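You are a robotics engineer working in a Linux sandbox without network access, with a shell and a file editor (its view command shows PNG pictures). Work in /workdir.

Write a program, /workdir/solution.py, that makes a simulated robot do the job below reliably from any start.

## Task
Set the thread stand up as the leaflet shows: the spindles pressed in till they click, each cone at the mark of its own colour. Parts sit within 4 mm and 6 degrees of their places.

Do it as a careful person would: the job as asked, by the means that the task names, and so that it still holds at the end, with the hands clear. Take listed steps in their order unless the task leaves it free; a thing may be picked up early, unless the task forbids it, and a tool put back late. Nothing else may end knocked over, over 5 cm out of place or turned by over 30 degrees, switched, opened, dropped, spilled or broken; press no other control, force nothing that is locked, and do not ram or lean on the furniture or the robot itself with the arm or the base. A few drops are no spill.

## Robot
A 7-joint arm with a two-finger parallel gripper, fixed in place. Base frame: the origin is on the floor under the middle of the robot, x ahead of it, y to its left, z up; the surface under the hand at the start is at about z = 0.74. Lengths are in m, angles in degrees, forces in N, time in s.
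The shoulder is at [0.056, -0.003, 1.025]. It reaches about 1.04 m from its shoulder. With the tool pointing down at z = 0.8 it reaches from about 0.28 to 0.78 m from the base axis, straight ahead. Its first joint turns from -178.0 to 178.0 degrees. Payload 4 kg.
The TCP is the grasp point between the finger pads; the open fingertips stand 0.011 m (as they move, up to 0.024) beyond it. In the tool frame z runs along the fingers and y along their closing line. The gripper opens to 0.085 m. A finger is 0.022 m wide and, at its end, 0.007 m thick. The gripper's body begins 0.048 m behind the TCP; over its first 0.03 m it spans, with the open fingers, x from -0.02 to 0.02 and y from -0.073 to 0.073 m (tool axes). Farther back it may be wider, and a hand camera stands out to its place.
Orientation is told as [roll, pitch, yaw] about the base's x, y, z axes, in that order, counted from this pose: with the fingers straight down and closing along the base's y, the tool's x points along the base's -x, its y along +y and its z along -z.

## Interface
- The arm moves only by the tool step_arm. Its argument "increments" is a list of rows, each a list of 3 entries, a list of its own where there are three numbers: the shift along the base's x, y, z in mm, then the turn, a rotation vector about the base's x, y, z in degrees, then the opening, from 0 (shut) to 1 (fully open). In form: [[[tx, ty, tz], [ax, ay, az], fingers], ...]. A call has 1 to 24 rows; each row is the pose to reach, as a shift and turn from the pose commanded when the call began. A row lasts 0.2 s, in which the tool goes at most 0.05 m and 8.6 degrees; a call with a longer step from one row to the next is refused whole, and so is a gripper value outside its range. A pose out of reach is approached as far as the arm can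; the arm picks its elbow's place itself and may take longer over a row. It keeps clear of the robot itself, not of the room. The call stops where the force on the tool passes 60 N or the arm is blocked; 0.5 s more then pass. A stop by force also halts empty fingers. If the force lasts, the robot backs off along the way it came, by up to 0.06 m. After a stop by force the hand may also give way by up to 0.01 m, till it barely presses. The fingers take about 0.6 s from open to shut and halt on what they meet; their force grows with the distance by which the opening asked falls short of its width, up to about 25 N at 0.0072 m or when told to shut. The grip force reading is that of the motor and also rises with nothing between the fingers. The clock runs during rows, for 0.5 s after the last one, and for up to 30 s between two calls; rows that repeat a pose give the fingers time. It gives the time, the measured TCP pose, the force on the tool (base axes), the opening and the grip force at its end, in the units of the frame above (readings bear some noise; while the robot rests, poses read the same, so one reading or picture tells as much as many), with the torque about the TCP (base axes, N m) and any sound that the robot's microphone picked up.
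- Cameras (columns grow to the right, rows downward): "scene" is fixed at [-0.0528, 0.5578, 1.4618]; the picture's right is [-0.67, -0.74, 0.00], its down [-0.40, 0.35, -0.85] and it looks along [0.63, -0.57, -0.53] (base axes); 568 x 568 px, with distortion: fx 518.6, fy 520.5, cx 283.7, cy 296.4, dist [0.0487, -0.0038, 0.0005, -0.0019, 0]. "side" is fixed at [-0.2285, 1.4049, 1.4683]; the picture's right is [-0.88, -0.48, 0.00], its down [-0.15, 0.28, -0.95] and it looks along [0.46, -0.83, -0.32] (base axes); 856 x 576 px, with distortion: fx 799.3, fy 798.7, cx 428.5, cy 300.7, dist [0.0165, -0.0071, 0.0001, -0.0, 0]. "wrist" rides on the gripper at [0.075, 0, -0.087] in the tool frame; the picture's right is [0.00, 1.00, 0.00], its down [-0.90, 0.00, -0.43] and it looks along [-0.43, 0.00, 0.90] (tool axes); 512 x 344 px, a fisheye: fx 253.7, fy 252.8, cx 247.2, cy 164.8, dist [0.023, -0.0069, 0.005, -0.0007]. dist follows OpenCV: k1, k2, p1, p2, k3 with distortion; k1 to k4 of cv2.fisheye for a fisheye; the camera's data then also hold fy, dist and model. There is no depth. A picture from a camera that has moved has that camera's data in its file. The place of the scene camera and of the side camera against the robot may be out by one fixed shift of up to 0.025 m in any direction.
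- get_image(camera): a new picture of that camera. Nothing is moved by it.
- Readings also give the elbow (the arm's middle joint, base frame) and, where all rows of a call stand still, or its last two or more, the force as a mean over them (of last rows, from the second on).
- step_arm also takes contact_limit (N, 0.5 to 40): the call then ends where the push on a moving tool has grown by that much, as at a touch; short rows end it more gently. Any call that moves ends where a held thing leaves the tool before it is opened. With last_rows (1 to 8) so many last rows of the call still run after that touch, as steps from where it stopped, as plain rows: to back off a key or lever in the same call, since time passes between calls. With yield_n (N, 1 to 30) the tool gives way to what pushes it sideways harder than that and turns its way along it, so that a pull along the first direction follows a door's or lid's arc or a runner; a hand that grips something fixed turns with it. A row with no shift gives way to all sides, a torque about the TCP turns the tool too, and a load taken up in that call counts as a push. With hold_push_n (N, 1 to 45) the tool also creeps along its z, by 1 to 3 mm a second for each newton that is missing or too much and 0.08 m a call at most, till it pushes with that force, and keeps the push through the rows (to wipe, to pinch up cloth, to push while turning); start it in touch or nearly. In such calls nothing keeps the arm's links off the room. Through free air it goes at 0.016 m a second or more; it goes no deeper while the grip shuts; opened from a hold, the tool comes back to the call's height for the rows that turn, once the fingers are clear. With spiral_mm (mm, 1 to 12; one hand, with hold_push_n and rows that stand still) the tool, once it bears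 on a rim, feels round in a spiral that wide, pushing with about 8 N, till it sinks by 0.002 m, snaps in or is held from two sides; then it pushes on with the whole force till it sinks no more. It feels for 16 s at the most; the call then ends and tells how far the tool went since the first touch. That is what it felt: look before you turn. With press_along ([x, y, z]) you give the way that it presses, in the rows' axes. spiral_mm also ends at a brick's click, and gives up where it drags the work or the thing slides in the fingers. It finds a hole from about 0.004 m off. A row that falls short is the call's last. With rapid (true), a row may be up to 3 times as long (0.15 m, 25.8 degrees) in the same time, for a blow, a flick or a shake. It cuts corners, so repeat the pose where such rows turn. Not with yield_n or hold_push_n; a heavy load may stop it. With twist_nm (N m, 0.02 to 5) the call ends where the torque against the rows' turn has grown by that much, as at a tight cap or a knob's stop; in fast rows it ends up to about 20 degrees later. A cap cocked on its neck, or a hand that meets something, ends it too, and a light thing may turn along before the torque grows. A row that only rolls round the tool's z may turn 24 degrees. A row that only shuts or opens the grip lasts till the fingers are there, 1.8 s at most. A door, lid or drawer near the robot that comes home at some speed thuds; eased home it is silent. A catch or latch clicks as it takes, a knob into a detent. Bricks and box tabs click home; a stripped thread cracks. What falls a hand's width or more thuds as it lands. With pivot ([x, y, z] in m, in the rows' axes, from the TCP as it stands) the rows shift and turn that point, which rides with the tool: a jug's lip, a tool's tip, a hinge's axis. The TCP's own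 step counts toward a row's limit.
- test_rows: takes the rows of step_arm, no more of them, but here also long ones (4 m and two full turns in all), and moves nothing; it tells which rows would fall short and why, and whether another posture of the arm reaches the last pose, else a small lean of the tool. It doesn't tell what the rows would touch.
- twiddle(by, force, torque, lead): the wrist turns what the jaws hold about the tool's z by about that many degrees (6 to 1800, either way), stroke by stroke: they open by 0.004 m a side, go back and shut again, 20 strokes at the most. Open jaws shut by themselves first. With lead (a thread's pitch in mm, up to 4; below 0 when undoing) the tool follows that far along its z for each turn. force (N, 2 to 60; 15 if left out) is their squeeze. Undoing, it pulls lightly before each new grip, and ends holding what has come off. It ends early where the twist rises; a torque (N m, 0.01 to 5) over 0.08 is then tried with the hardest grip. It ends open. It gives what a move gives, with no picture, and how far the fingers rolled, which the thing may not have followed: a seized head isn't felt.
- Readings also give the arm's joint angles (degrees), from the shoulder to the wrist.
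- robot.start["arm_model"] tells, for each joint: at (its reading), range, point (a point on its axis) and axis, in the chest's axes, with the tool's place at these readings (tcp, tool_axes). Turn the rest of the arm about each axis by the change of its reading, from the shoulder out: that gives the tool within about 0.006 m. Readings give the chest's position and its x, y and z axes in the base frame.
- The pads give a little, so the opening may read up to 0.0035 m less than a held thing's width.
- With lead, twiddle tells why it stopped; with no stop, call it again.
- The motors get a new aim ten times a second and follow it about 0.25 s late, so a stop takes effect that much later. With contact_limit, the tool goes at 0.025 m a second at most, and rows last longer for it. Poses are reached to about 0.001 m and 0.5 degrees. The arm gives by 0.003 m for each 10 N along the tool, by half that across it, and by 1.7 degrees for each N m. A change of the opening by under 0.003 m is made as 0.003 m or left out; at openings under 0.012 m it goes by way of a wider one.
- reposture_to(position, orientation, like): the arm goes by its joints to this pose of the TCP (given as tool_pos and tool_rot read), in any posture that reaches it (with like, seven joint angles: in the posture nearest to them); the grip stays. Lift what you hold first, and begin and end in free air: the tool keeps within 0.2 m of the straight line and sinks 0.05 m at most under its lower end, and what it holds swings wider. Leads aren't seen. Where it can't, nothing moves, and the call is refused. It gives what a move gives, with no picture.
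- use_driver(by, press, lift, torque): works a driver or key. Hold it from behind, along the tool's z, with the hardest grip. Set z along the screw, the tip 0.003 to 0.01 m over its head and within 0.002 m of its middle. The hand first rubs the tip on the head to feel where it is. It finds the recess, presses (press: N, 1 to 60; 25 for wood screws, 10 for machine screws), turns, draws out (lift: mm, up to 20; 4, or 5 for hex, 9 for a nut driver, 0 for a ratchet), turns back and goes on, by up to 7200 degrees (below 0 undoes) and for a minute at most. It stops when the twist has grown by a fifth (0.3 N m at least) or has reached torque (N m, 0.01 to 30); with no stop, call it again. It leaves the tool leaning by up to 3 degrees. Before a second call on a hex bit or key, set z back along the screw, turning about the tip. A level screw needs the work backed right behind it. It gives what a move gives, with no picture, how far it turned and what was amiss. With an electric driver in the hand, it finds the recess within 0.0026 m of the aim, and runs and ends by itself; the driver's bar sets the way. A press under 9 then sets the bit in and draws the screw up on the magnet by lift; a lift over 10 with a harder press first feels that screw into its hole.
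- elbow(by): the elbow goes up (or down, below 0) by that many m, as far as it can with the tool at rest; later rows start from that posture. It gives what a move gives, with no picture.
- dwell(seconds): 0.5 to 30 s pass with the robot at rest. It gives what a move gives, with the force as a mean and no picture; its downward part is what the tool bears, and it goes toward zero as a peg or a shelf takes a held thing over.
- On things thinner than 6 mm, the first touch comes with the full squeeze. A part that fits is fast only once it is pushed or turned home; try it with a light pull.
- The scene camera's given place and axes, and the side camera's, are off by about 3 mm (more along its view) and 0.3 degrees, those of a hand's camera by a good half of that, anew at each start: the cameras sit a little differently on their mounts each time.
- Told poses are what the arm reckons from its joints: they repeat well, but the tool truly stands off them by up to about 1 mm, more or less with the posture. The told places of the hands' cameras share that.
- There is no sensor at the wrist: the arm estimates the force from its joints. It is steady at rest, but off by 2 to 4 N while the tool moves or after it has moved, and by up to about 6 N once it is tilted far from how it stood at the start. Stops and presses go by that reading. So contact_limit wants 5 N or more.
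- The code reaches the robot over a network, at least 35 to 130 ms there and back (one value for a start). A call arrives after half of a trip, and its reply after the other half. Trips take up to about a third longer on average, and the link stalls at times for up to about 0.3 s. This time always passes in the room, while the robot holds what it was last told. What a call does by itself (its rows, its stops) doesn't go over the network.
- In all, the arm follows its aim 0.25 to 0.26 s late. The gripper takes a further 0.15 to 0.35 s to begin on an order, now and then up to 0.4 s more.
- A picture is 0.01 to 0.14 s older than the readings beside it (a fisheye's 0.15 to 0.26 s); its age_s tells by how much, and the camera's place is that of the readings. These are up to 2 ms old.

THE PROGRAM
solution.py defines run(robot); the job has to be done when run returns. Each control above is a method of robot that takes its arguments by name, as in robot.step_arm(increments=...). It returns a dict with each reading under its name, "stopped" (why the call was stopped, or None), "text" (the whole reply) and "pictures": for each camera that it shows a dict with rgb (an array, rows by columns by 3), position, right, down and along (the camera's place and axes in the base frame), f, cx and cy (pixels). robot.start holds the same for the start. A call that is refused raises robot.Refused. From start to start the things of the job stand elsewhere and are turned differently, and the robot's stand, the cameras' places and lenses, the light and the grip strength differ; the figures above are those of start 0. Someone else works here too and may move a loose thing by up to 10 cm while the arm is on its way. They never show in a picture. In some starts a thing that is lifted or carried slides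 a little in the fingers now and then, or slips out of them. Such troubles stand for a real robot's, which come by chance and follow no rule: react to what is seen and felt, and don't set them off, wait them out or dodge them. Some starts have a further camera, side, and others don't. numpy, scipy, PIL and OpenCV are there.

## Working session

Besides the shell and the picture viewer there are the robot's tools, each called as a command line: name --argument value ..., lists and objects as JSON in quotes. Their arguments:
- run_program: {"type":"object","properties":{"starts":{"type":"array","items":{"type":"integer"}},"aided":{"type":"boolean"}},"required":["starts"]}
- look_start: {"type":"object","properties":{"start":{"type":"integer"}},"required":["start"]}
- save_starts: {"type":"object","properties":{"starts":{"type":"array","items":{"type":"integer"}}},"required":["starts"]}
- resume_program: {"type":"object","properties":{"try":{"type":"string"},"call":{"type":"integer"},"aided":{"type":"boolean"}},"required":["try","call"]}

Start 0 reads:
clock: 0.0
tool_pos: [0.3133, -0.3371, 1.0703]
tool_rot: [-0.1, -0.1, 0.0]
ft_force: [0.0, 0.0, 0.0]
wrist_torque: [0.0, 0.0, 0.0]
finger_gap: 0.0851
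grip_force: 0.0
joint angles: [-50.8, 15.2, 3.3, 84.1, -0.9, 80.6, -125.8]
elbow: [0.126, -0.0889, 1.4311]
chest position: [0.0001, 0.0001, 1.0248]
chest axes: [[1.0, -0.0002, 0.0], [0.0002, 1.0, 0.0], [0.0, 0.0, 1.0]]
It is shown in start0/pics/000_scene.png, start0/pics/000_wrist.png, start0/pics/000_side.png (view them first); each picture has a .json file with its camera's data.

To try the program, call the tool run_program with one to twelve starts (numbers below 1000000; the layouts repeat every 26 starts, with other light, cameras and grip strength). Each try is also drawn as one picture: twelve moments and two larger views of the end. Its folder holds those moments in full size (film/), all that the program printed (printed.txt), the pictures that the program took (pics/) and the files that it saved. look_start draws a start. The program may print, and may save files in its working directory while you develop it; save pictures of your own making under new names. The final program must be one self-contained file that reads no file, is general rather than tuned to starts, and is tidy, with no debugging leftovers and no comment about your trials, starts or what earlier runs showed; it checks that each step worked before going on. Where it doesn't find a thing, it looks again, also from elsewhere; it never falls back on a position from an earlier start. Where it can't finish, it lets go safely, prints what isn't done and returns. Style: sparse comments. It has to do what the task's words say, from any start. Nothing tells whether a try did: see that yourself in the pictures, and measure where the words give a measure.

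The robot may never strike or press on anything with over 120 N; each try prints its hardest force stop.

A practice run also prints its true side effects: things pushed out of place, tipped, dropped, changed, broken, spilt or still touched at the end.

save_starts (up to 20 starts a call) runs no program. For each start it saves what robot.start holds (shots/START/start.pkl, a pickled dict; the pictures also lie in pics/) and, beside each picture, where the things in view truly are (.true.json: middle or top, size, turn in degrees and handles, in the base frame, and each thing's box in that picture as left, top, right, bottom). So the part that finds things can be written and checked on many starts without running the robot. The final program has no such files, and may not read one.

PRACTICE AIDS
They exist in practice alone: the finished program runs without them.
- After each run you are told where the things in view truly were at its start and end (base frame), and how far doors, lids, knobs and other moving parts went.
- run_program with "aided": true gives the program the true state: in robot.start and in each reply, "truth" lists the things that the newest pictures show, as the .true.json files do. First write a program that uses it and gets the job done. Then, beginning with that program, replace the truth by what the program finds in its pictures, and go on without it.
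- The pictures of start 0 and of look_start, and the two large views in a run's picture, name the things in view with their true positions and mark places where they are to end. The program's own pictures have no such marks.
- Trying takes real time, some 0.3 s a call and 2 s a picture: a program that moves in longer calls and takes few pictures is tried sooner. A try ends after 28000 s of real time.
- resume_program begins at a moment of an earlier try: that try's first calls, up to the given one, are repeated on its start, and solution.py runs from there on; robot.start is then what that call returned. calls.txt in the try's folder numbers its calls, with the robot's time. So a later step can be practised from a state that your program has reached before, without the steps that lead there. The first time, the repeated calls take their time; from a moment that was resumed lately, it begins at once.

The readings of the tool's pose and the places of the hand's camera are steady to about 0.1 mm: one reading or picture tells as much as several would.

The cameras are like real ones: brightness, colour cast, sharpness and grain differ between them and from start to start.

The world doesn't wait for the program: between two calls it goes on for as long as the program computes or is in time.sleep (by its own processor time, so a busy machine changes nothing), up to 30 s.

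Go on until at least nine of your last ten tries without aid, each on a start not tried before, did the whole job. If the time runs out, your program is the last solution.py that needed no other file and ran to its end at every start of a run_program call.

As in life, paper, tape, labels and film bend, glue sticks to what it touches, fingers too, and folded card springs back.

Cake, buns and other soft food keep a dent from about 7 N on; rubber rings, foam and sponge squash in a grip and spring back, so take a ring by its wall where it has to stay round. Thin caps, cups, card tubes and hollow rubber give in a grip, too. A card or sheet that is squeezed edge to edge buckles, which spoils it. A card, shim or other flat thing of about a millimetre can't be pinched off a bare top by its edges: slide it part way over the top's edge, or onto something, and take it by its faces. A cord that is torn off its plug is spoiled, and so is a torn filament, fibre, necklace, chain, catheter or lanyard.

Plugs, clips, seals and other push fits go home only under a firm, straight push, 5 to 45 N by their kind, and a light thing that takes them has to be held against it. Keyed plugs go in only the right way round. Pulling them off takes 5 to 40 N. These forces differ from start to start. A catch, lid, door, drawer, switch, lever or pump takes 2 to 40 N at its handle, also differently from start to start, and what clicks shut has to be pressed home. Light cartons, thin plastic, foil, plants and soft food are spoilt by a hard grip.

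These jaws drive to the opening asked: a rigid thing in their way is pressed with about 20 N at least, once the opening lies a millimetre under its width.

```bash
cd /workdir; ls -laR . | head -50; for f in start0/pics/*.json; do echo $f; cat $f; echo; done; nproc; free -g; python3 -c "import cv2, numpy, scipy; print(cv2.__version__, numpy.__version__, scipy.__version__)"
```

```text
.:
total 16
drwxr-xr-x  4 agent agent 4096 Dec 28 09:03 .
drwxr-xr-x 22 root  root  4096 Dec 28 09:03 ..
drwxr-xr-x  2 agent agent 4096 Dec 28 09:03 pics
drwxr-xr-x  3 agent agent 4096 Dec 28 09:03 start0

./pics:
total 8
drwxr-xr-x 2 agent agent 4096 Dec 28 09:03 .
drwxr-xr-x 4 agent agent 4096 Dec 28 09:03 ..

./start0:
total 12
drwxr-xr-x 3 agent agent 4096 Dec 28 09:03 .
drwxr-xr-x 4 agent agent 4096 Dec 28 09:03 ..
drwxr-xr-x 2 agent agent 4096 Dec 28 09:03 pics

./start0/pics:
total 1188
drwxr-xr-x 2 agent agent   4096 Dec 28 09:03 .
drwxr-xr-x 3 agent agent   4096 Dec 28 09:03 ..
-rw-r--r-- 1 agent agent    278 Jan  1  1970 000_scene.json
-rw-r--r-- 1 agent agent 384213 Jan  1  1970 000_scene.png
-rw-r--r-- 1 agent agent    274 Jan  1  1970 000_side.json
-rw-r--r-- 1 agent agent 540747 Jan  1  1970 000_side.png
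-rw-r--r-- 1 agent agent    272 Jan  1  1970 000_wrist.json
-rw-r--r-- 1 agent agent 264667 Jan  1  1970 000_wrist.png
start0/pics/000_scene.json
{"position": [-0.0528, 0.5578, 1.4618], "right": [-0.6681, -0.7441, 0.0], "down": [-0.3953, 0.3549, -0.8472], "along": [0.6304, -0.566, -0.5313], "f": 518.6, "cx": 283.7, "cy": 296.4, "fy": 520.5, "dist": [0.0487, -0.0038, 0.0005, -0.0019, 0], "model": "radial", "age_s": 0.055}
start0/pics/000_side.json
{"position": [-0.2285, 1.4049, 1.4683], "right": [-0.877, -0.4805, 0.0], "down": [-0.1536, 0.2804, -0.9475], "along": [0.4553, -0.831, -0.3197], "f": 799.3, "cx": 428.5, "cy": 300.7, "fy": 798.7, "dist": [0.0165, -0.0071, 0.0001, -0.0, 0], "model": "radial", "age_s": 0.093}
start0/pics/000_wrist.json
{"position": [0.2377, -0.3368, 1.1575], "right": [-0.0011, 1.0, -0.0009], "down": [0.9025, 0.0014, 0.4306], "along": [0.4306, -0.0004, -0.9025], "f": 253.7, "cx": 247.2, "cy": 164.8, "fy": 252.8, "dist": [0.023, -0.0069, 0.005, -0.0007], "model": "fisheye", "age_s": 0.17}
2
               total        used        free      shared  buff/cache   available
Mem:               3           0           3           0           0           3
Swap:              0           0           0
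4.12.0 2.3.5 1.16.1
```

View /workdir/start0/pics/000_scene.png

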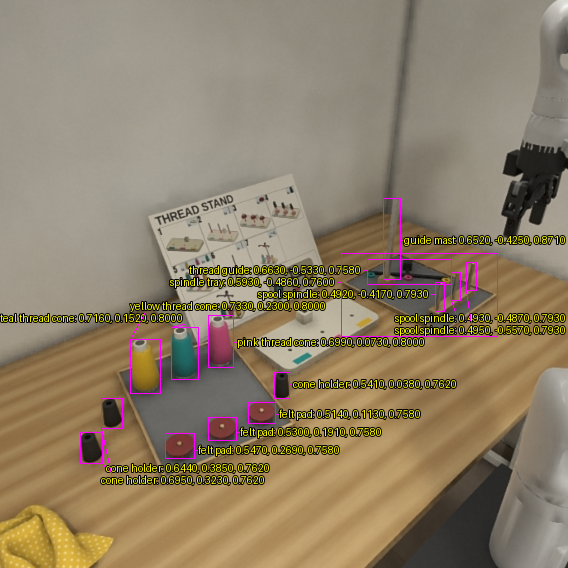

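View /workdir/start0/pics/000_wrist.png

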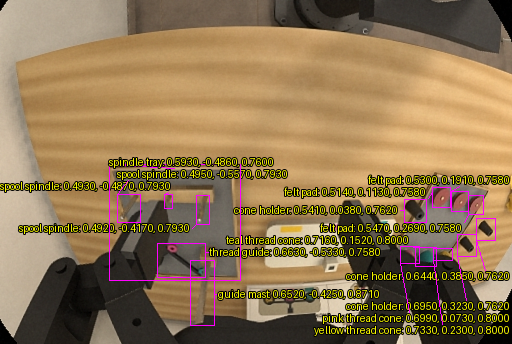

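View /workdir/start0/pics/000_side.png

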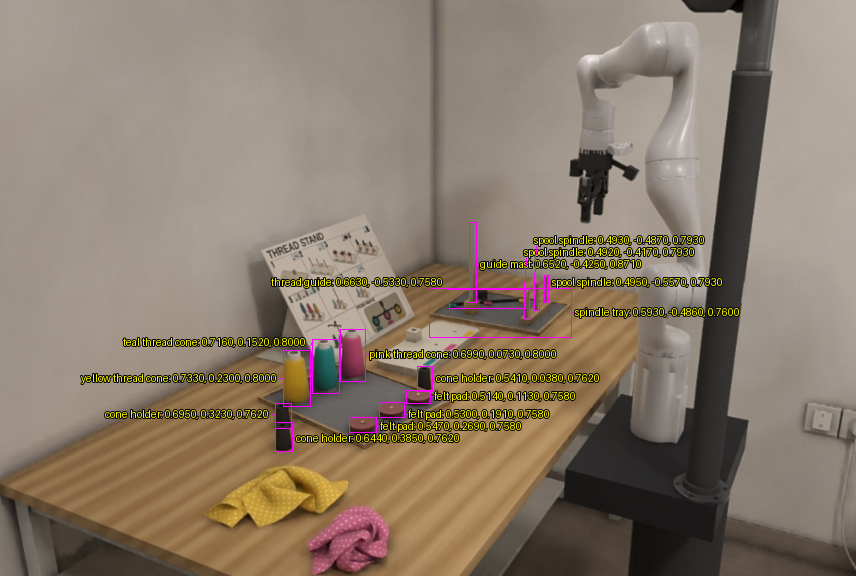

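save_starts --starts '[0,1,2,3,4,5,6,7,8,9,10,11,12]'

```text
shots/0: start.pkl, pics/000_scene.true.json, pics/000_wrist.true.json, pics/000_side.true.json
shots/1: start.pkl, pics/000_scene.true.json, pics/000_wrist.true.json, pics/000_side.true.json
shots/2: start.pkl, pics/000_scene.true.json, pics/000_wrist.true.json, pics/000_side.true.json
shots/3: start.pkl, pics/000_scene.true.json, pics/000_wrist.true.json, pics/000_side.true.json
shots/4: start.pkl, pics/000_scene.true.json, pics/000_wrist.true.json, pics/000_side.true.json
shots/5: start.pkl, pics/000_scene.true.json, pics/000_wrist.true.json, pics/000_side.true.json
shots/6: start.pkl, pics/000_scene.true.json, pics/000_wrist.true.json, pics/000_side.true.json
shots/7: start.pkl, pics/000_scene.true.json, pics/000_wrist.true.json, pics/000_side.true.json
shots/8: start.pkl, pics/000_scene.true.json, pics/000_wrist.true.json, pics/000_side.true.json
shots/9: start.pkl, pics/000_scene.true.json, pics/000_wrist.true.json, pics/000_side.true.json
shots/10: start.pkl, pics/000_scene.true.json, pics/000_wrist.true.json, pics/000_side.true.json
shots/11: start.pkl, pics/000_scene.true.json, pics/000_wrist.true.json, pics/000_side.true.json
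shots/12: start.pkl, pics/000_scene.true.json, pics/000_wrist.true.json, pics/000_side.true.json
```

```bash
cd /workdir; ls -R shots/0; cat shots/0/pics/000_scene.true.json; echo; python3 -c "
import pickle
s=pickle.load(open('shots/0/start.pkl','rb'))
for k,v in s.items():
    if k=='pictures':
        for c,p in v.items(): print(c,{a:(b if a!='rgb' else b.shape) for a,b in p.items()})
    else: print(k,repr(v))
"
```

```text
shots/0:
pics
start.pkl

shots/0/pics:
000_scene.json
000_scene.png
000_scene.true.json
000_side.json
000_side.png
000_side.true.json
000_wrist.json
000_wrist.png
000_wrist.true.json
{"time_s": 0.0, "things": [{"name": "guide mast", "centre": [0.652, -0.425, 0.871], "size": [0.012, 0.012, 0.25], "yaw": -89.0, "tilt": 0, "foot_top_z": [0.746, 0.996], "box": [383, 198, 400, 279]}, {"name": "thread guide", "centre": [0.663, -0.533, 0.758], "size": [0.222, 0.081, 0.024], "yaw": -140.0, "tilt": 0, "foot_top_z": [0.746, 0.77], "box": [367, 259, 451, 284]}, {"name": "felt pad", "centre": [0.547, 0.269, 0.758], "size": [0.05, 0.048, 0.006], "yaw": -102.0, "tilt": 0, "foot_top_z": [0.755, 0.761], "box": [165, 433, 194, 458]}, {"name": "cone holder", "centre": [0.644, 0.385, 0.762], "size": [0.032, 0.03, 0.045], "yaw": 13.0, "tilt": 0, "foot_top_z": [0.74, 0.785], "box": [80, 432, 102, 463]}, {"name": "teal thread cone", "centre": [0.716, 0.152, 0.8], "size": [0.054, 0.054, 0.108], "yaw": -102.0, "tilt": 0, "foot_top_z": [0.746, 0.854], "box": [171, 327, 198, 379]}, {"name": "felt pad", "centre": [0.53, 0.191, 0.758], "size": [0.05, 0.048, 0.006], "yaw": -102.0, "tilt": 0, "foot_top_z": [0.755, 0.761], "box": [208, 417, 236, 440]}, {"name": "cone holder", "centre": [0.695, 0.323, 0.762], "size": [0.032, 0.03, 0.045], "yaw": -122.0, "tilt": 0, "foot_top_z":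 [0.74, 0.785], "box": [101, 398, 122, 428]}, {"name": "pink thread cone", "centre": [0.699, 0.073, 0.8], "size": [0.054, 0.054, 0.108], "yaw": -102.0, "tilt": 0, "foot_top_z": [0.746, 0.854], "box": [208, 315, 233, 367]}, {"name": "felt pad", "centre": [0.514, 0.113, 0.758], "size": [0.05, 0.048, 0.006], "yaw": -102.0, "tilt": 0, "foot_top_z": [0.755, 0.761], "box": [248, 402, 275, 423]}, {"name": "cone holder", "centre": [0.541, 0.038, 0.762], "size": [0.032, 0.03, 0.045], "yaw": -43.0, "tilt": 0, "foot_top_z": [0.74, 0.785], "box": [274, 372, 289, 398]}, {"name": "yellow thread cone", "centre": [0.733, 0.23, 0.8], "size": [0.054, 0.054, 0.108], "yaw": -102.0, "tilt": 0, "foot_top_z": [0.746, 0.854], "box": [130, 339, 160, 393]}, {"name": "spool spindle", "centre": [0.492, -0.417, 0.793], "size": [0.009, 0.009, 0.094], "yaw": -89.0, "tilt": 0, "foot_top_z": [0.746, 0.84], "box": [435, 282, 444, 311]}, {"name": "spool spindle", "centre": [0.493, -0.487, 0.793], "size": [0.009, 0.009, 0.094], "yaw": -89.0, "tilt": 0, "foot_top_z": [0.746, 0.84], "box": [451, 272, 460, 300]}, {"name": "spool spindle", "centre": [0.495, -0.557, 0.793], "size": [0.009, 0.009, 0.094], "yaw": -89.0, "tilt": 0, "foot_top_z": [0.746, 0.84], "box": [466, 262, 476, 290]}, {"name": "spindle tray", "centre": [0.593, -0.486, 0.76], "size": [0.25, 0.31, 0.041], "yaw": -89.0, "tilt": 0, "foot_top_z": [0.74, 0.781], "box": [341, 253, 497, 336]}]}
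stopped None
text 'clock: 0.0\ntool_pos: [0.3133, -0.3371, 1.0703]\ntool_rot: [-0.1, -0.1, 0.0]\nft_force: [0.0, 0.0, 0.0]\nwrist_torque: [0.0, 0.0, 0.0]\nfinger_gap: 0.0851\ngrip_force: 0.0\njoint angles: [-50.8, 15.2, 3.3, 84.1, -0.9, 80.6, -125.8]\nelbow: [0.126, -0.0889, 1.4311]\nchest position: [0.0001, 0.0001, 1.0248]\nchest axes: [[1.0, -0.0002, 0.0], [0.0002, 1.0, 0.0], [0.0, 0.0, 1.0]]'
clock 0.0
tool_pos [0.3133, -0.3371, 1.0703]
tool_rot [-0.1, -0.1, 0.0]
ft_force [0.0, 0.0, 0.0]
wrist_torque [0.0, 0.0, 0.0]
finger_gap 0.0851
grip_force 0.0
joint angles [-50.8, 15.2, 3.3, 84.1, -0.9, 80.6, -125.8]
elbow [0.126, -0.0889, 1.4311]
chest position [0.0001, 0.0001, 1.0248]
chest axes [[1.0, -0.0002, 0.0], [0.0002, 1.0, 0.0], [0.0, 0.0, 1.0]]
scene {'position': array([-0.0528,  0.5578,  1.4618]), 'right': array([-0.6681, -0.7441,  0.    ]), 'down': array([-0.3953,  0.3549, -0.8472]), 'along': array([ 0.6304, -0.566 , -0.5313]), 'f': 518.6, 'cx': 283.7, 'cy': 296.4, 'fy': 520.5, 'dist': array([ 0.0487, -0.0038,  0.0005, -0.0019,  0.    ]), 'model': 'radial', 'age_s': 0.055, 'rgb': (568, 568, 3)}
wrist {'position': array([ 0.2377, -0.3368,  1.1575]), 'right': array([-1.1e-03,  1.0e+00, -9.0e-04]), 'down': array([0.9025, 0.0014, 0.4306]), 'along': array([ 4.306e-01, -4.000e-04, -9.025e-01]), 'f': 253.7, 'cx': 247.2, 'cy': 164.8, 'fy': 252.8, 'dist': array([ 0.023 , -0.0069,  0.005 , -0.0007]), 'model': 'fisheye', 'age_s': 0.17, 'rgb': (344, 512, 3)}
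side {'position': array([-0.2285,  1.4049,  1.4683]), 'right': array([-0.877 , -0.4805,  0.    ]), 'down': array([-0.1536,  0.2804, -0.9475]), 'along': array([ 0.4553, -0.831 , -0.3197]), 'f': 799.3, 'cx': 428.5, 'cy': 300.7, 'fy': 798.7, 'dist': array([ 0.0165, -0.0071,  0.0001, -0.    ,  0.    ]), 'model': 'radial', 'age_s': 0.093, 'rgb': (576, 856, 3)}
arm_model {'at': [-50.82, 15.22, 3.3, 84.14, -0.89, 80.59, -125.84], 'range': [[-175.0, 175.0], [-126.0, 126.0], [-175.0, 175.0], [2.0, 145.0], [-175.0, 175.0], [-117.0, 117.0], [-175.0, 175.0]], 'point': [[0.06, 0.0, -0.1284], [0.0558, -0.0034, 0.0], [0.0858, -0.0502, 0.203], [0.1258, -0.0893, 0.4059], [0.2514, -0.2522, 0.372], [0.3128, -0.3369, 0.3549], [0.3131, -0.337, 0.1874]], 'axis': [[0.0, 0.0, 1.0], [0.7751, 0.6318, 0.0], [-0.1658, 0.2035, -0.9649], [0.809, 0.5876, -0.0151], [-0.5779, 0.7998, 0.1621], [0.8106, 0.5857, 0.0001], [-0.0009, 0.0011, 1.0]], 'slides': [False, False, False, False, False, False, False], 'tcp': [0.3132, -0.3371, 0.0454], 'tool_axes': [[-1.0, -0.0002, -0.0009], [-0.0002, 1.0, -0.0011], [0.0009, -0.0011, -1.0]]}
```

save_starts --starts '[13,14,15,16,17,18,19,20,21,22,23,24,25]'

```text
shots/13: start.pkl, pics/000_scene.true.json, pics/000_wrist.true.json, pics/000_side.true.json
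shots/14: start.pkl, pics/000_scene.true.json, pics/000_wrist.true.json, pics/000_side.true.json
shots/15: start.pkl, pics/000_scene.true.json, pics/000_wrist.true.json, pics/000_side.true.json
shots/16: start.pkl, pics/000_scene.true.json, pics/000_wrist.true.json, pics/000_side.true.json
shots/17: start.pkl, pics/000_scene.true.json, pics/000_wrist.true.json, pics/000_side.true.json
shots/18: start.pkl, pics/000_scene.true.json, pics/000_wrist.true.json, pics/000_side.true.json
shots/19: start.pkl, pics/000_scene.true.json, pics/000_wrist.true.json, pics/000_side.true.json
shots/20: start.pkl, pics/000_scene.true.json, pics/000_wrist.true.json, pics/000_side.true.json
shots/21: start.pkl, pics/000_scene.true.json, pics/000_wrist.true.json, pics/000_side.true.json
shots/22: start.pkl, pics/000_scene.true.json, pics/000_wrist.true.json, pics/000_side.true.json
shots/23: start.pkl, pics/000_scene.true.json, pics/000_wrist.true.json, pics/000_side.true.json
shots/24: start.pkl, pics/000_scene.true.json, pics/000_wrist.true.json, pics/000_side.true.json
shots/25: start.pkl, pics/000_scene.true.json, pics/000_wrist.true.json, pics/000_side.true.json
```

```bash
cd /workdir; mkdir -p v; python3 -c "
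import cv2
im=cv2.imread('shots/0/pics/000_scene.png')
c=im[160:480,60:520]
cv2.imwrite('v/a.png',cv2.resize(c,None,fx=3,fy=3,interpolation=cv2.INTER_CUBIC))
import numpy as np
ims=[cv2.imread(f'shots/{i}/pics/000_scene.png') for i in range(26)]
print([i.shape for i in ims])
"
```

```text
[(568, 568, 3), (568, 568, 3), (568, 568, 3), (568, 568, 3), (568, 568, 3), (568, 568, 3), (568, 568, 3), (568, 568, 3), (568, 568, 3), (568, 568, 3), (568, 568, 3), (568, 568, 3), (568, 568, 3), (568, 568, 3), (568, 568, 3), (568, 568, 3), (568, 568, 3), (568, 568, 3), (568, 568, 3), (568, 568, 3), (568, 568, 3), (568, 568, 3), (568, 568, 3), (568, 568, 3), (568, 568, 3), (568, 568, 3)]
```

View /workdir/v/a.png

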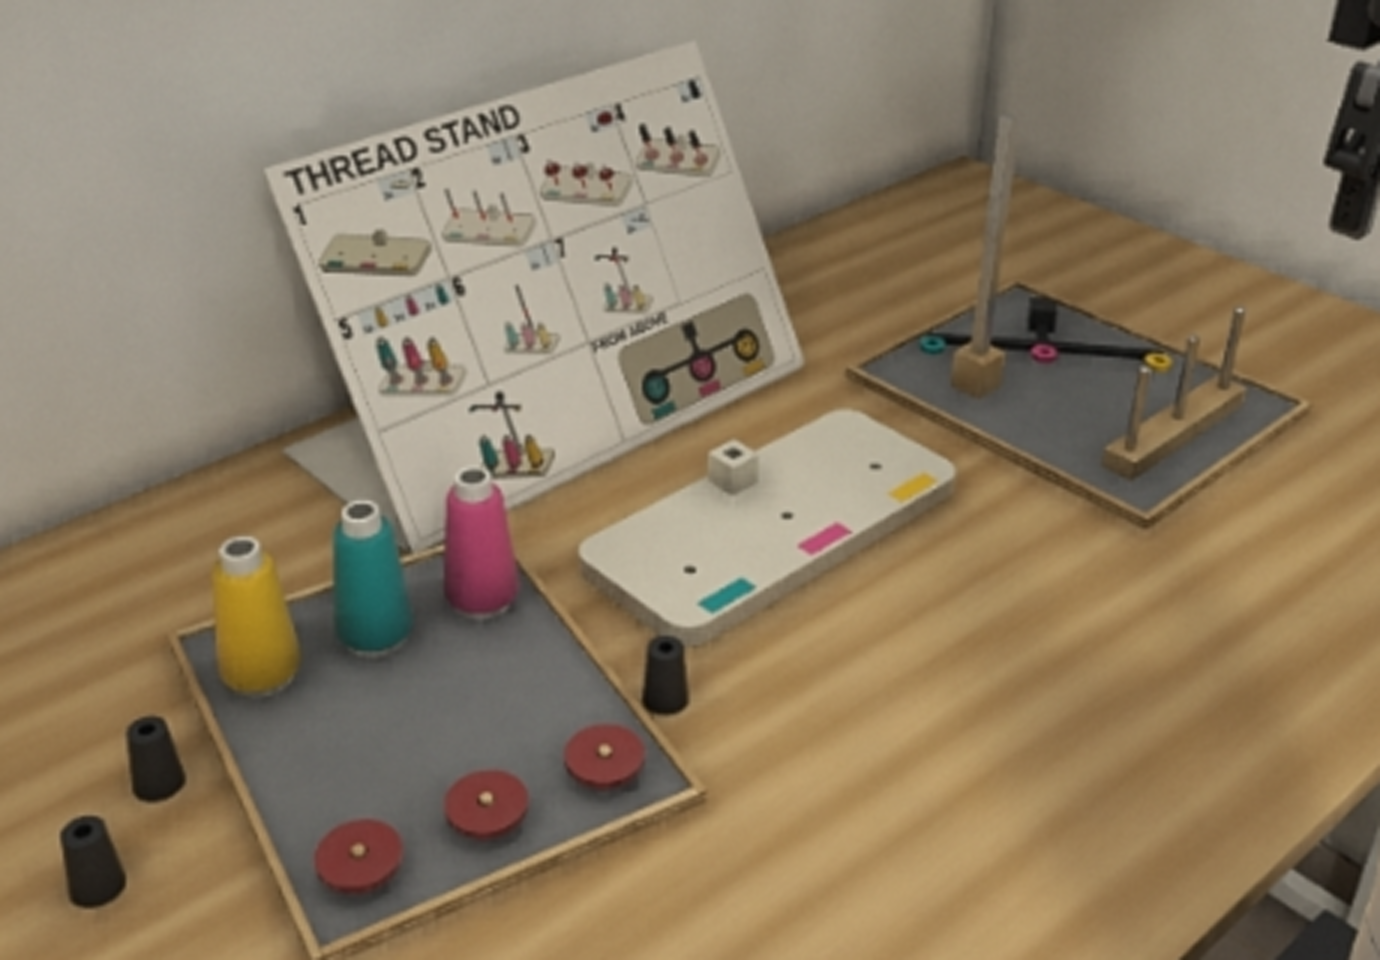

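```bash
cd /workdir; python3 -c "
import cv2
import numpy as np
ims=[cv2.imread(f'shots/{i}/pics/000_scene.png') for i in range(26)]
for i,im in enumerate(ims): cv2.putText(im,str(i),(10,30),0,1,(0,0,255),2)
ims.append(np.zeros_like(ims[0]))
for k in range(3):
    s=ims[9*k:9*k+9]
    cv2.imwrite(f'v/m{k}.png',np.vstack([np.hstack(s[3*r:3*r+3]) for r in range(3)]))
"
```

```text
(no output)
```

View /workdir/v/m0.png

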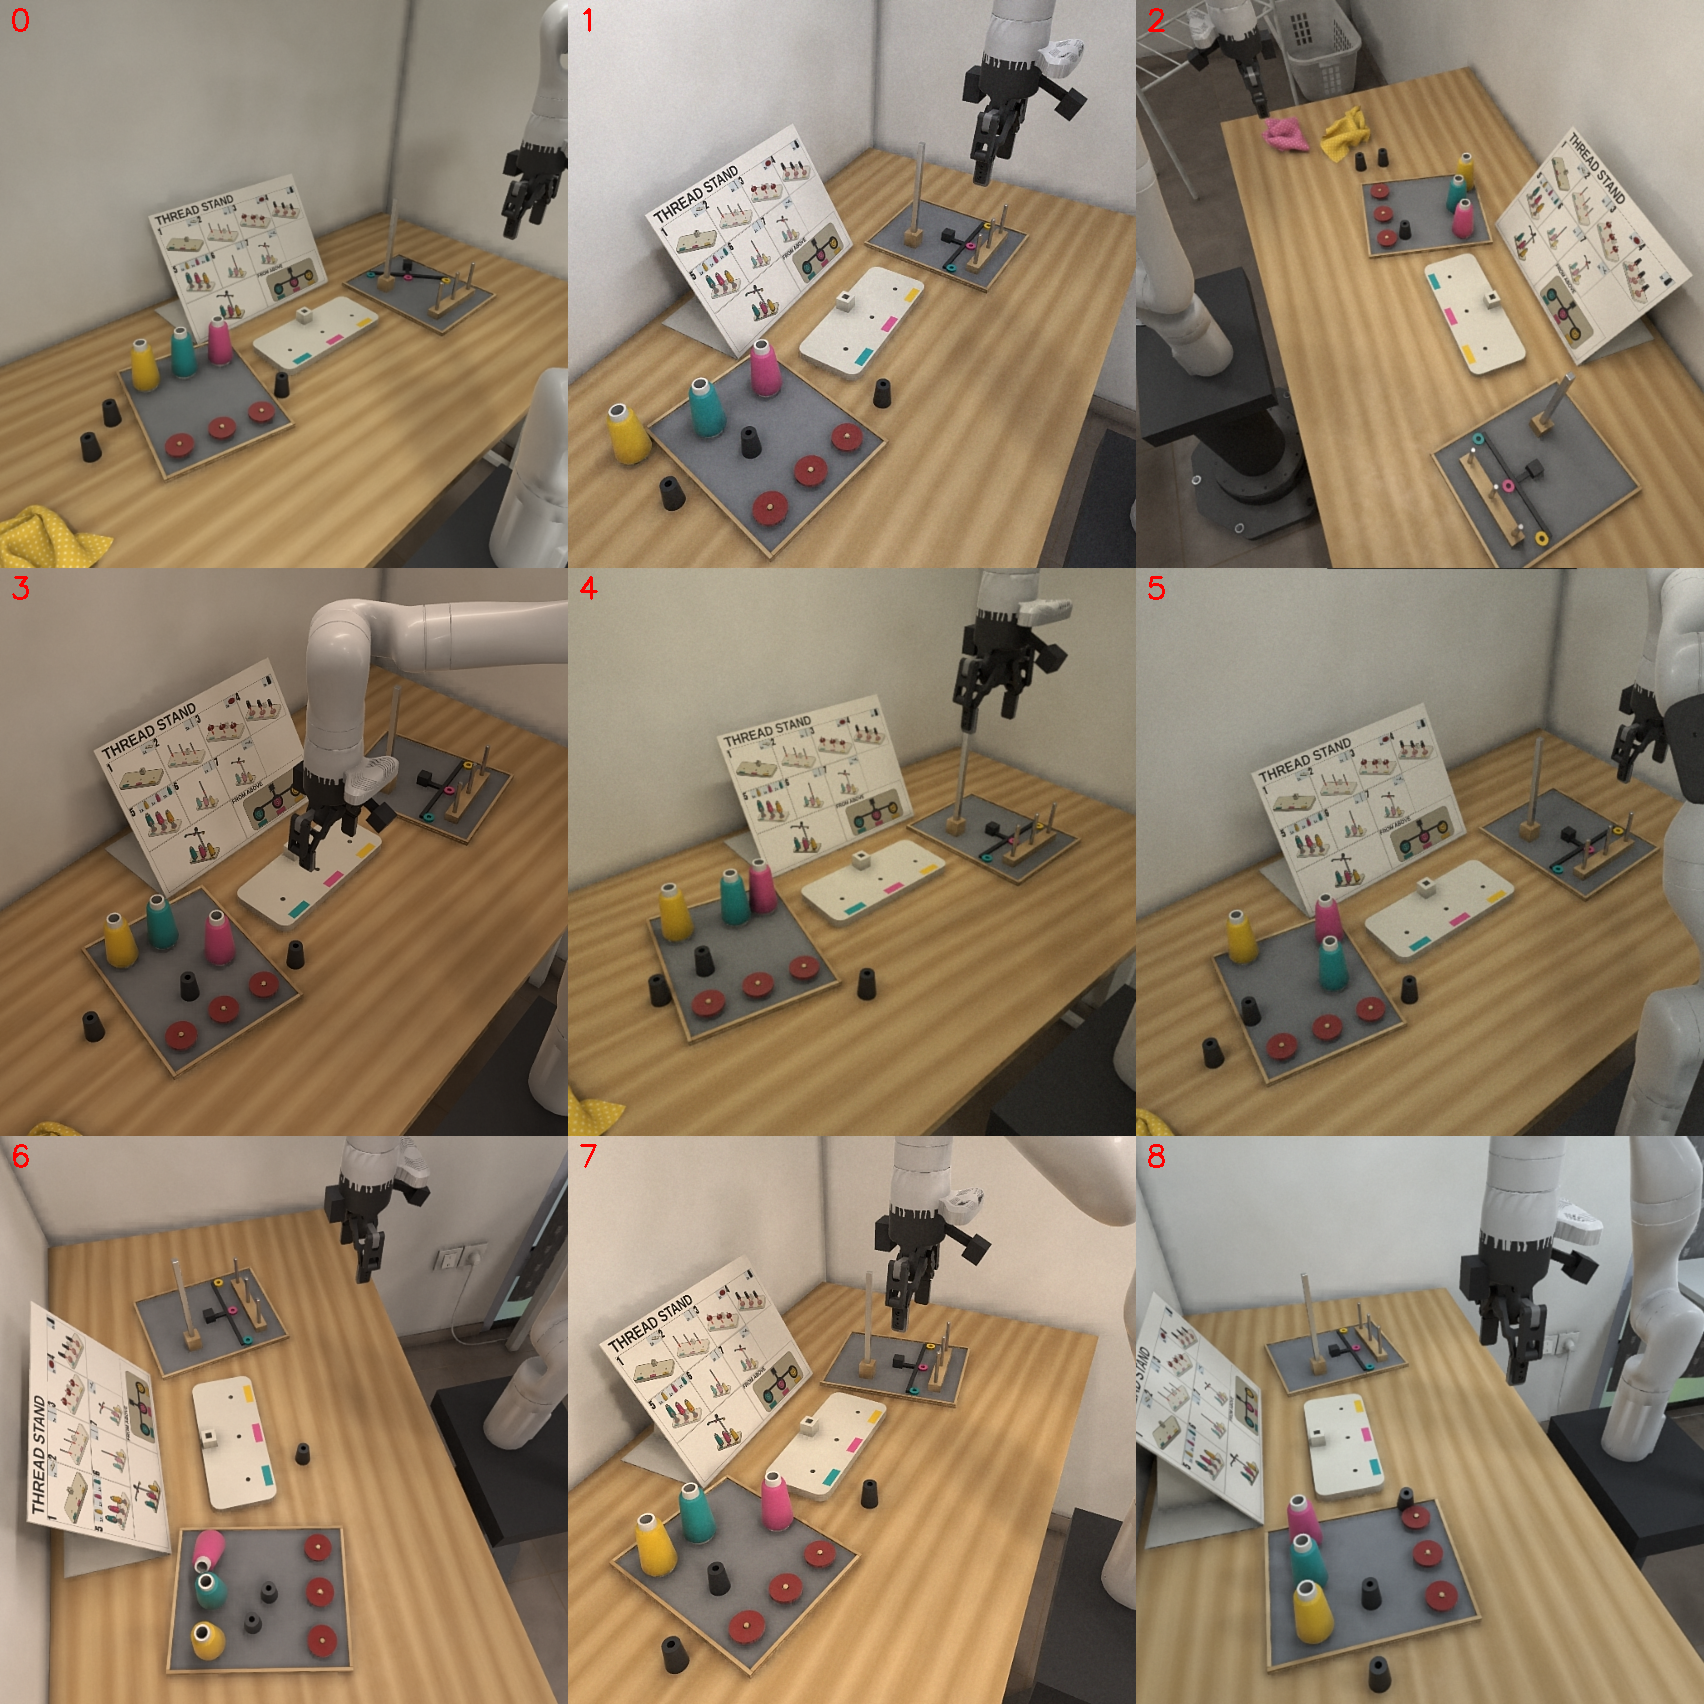

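View /workdir/v/m1.png

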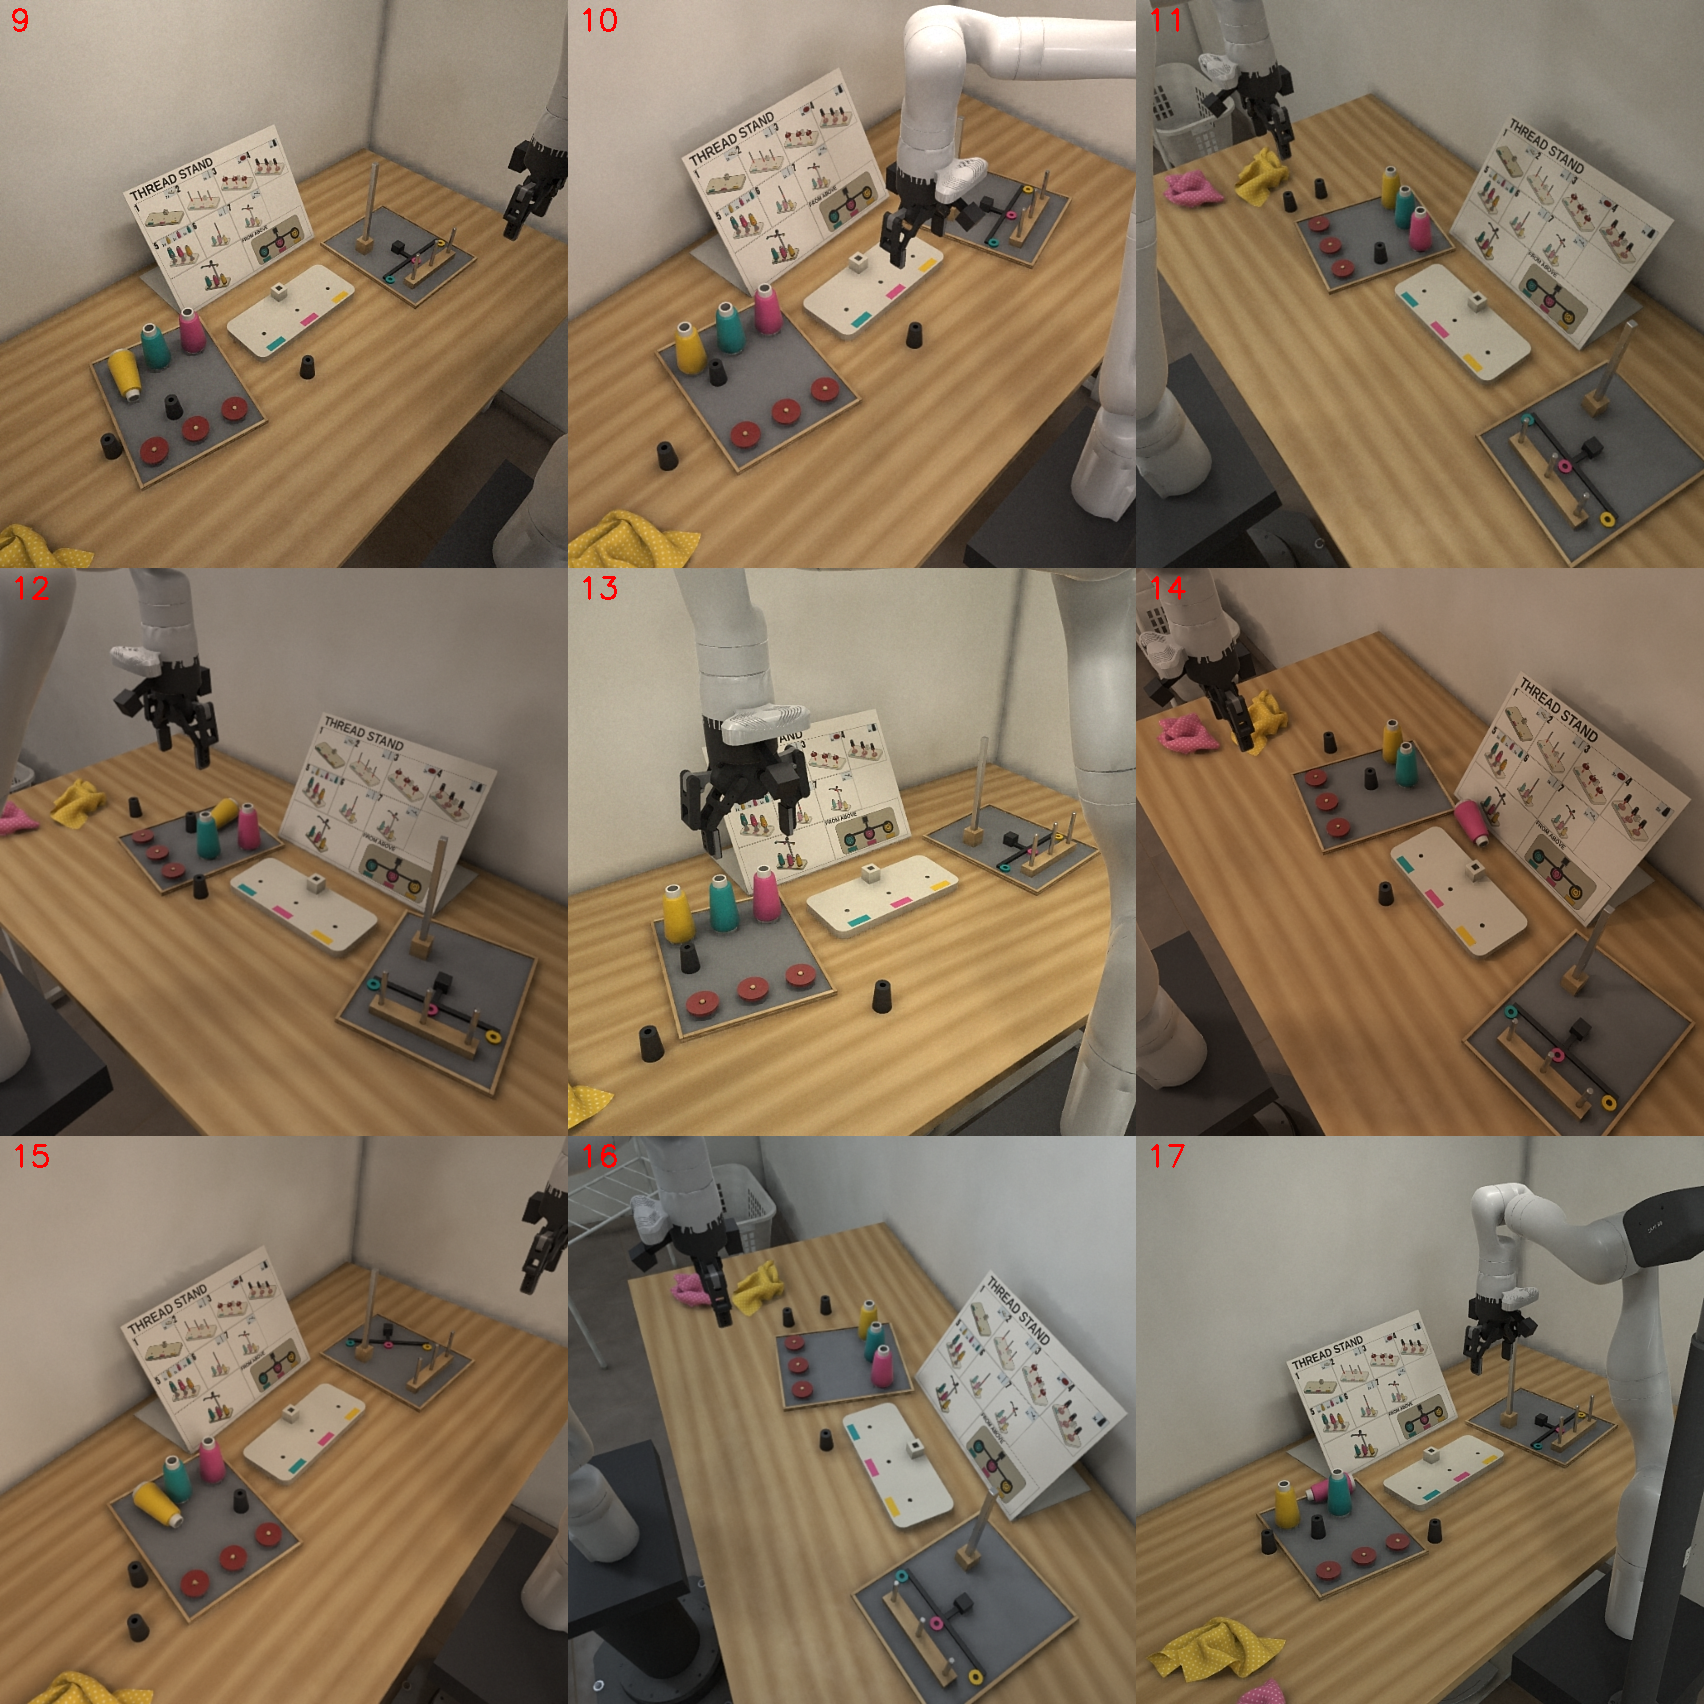

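View /workdir/v/m2.png

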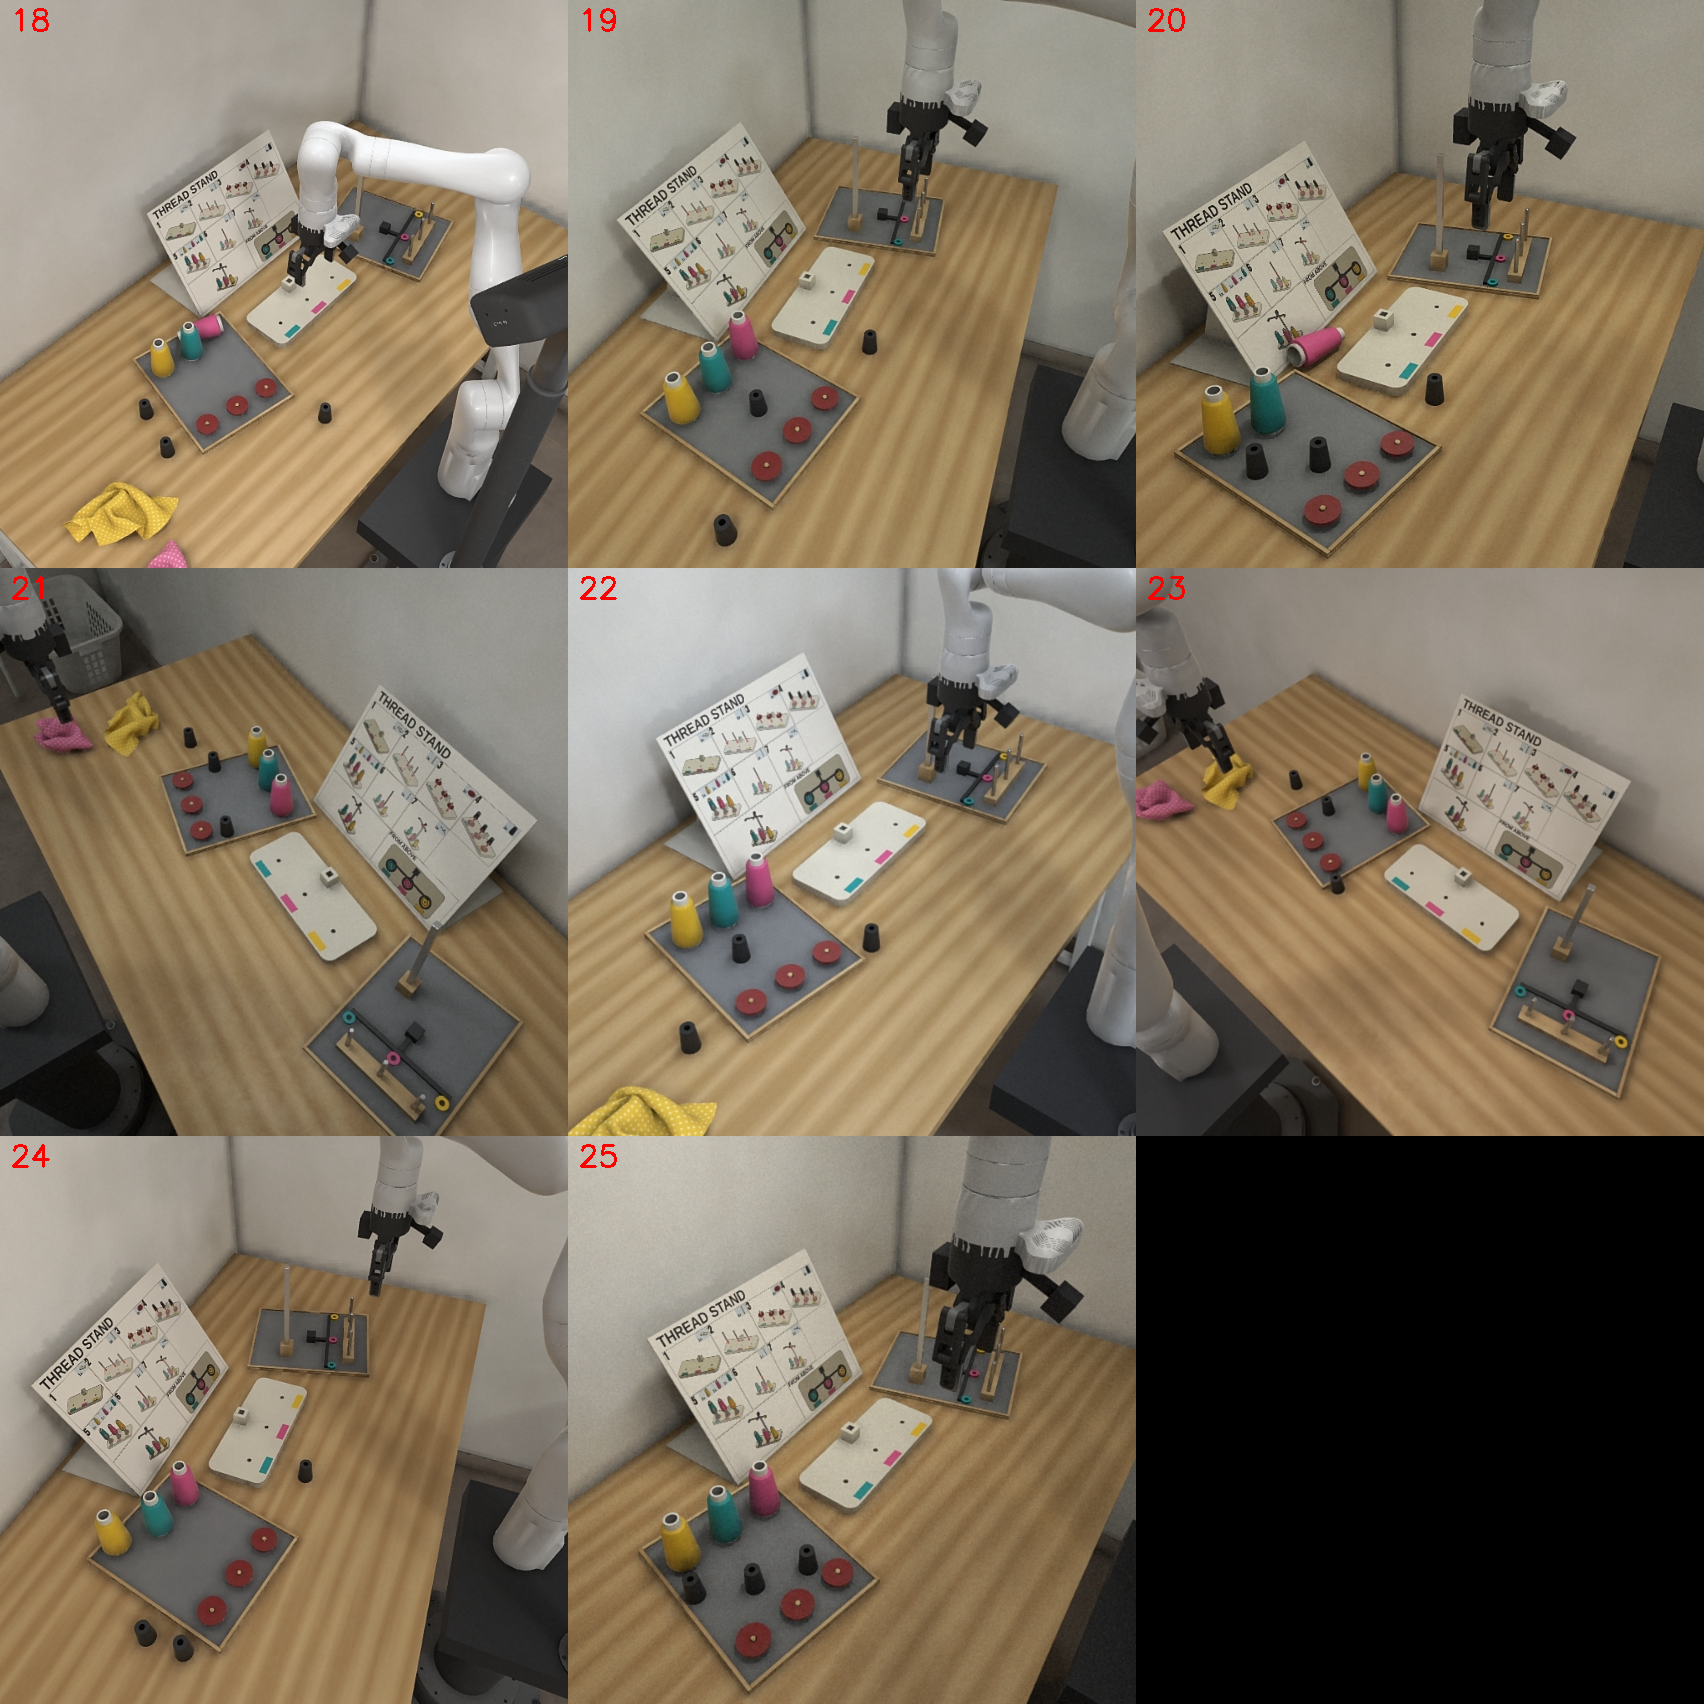

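```bash
cd /workdir; cat > tab.py <<'E'
import json,pickle,sys,glob
import numpy as np
def truth(i):
    out=[]
    for c in ['scene','side','wrist']:
        try: t=json.load(open(f'shots/{i}/pics/000_{c}.true.json'))['things']
        except: continue
        for x in t:
            if not any(o['name']==x['name'] and o['centre']==x['centre'] for o in out): out.append(x)
    return sorted(out,key=lambda x:(x['name'],x['centre'][1]))
if __name__=='__main__':
  names=set()
  for i in range(26):
    s=pickle.load(open(f'shots/{i}/start.pkl','rb'))
    T=truth(i)
    for t in T: names.add(t['name'])
    print(i,'tool',s['tool_pos'],s['tool_rot'],'chest',s['chest position'],'side' in s, 'scene',s['scene']['position'], 'wristf',s['wrist']['f'])
    print('   ',' | '.join(f"{t['name'].replace(' thread cone','').replace('spool spindle','sp').replace('cone holder','ho').replace('felt pad','pad')} {t['centre'][0]:.3f},{t['centre'][1]:.3f}"+(f",{t['centre'][2]:.3f} y{t['yaw']:.0f} t{t['tilt']}" if t['tilt'] or 'guide' in t['name'] else '') for t in T if t['name'] not in ('spindle tray',)))
  print(names)
E
python3 tab.py
```

```text
Traceback (most recent call last):
  File "/workdir/tab.py", line 17, in <module>
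    print(i,'tool',s['tool_pos'],s['tool_rot'],'chest',s['chest position'],'side' in s, 'scene',s['scene']['position'], 'wristf',s['wrist']['f'])
                                                                                                ~^^^^^^^^^
KeyError: 'scene'
```

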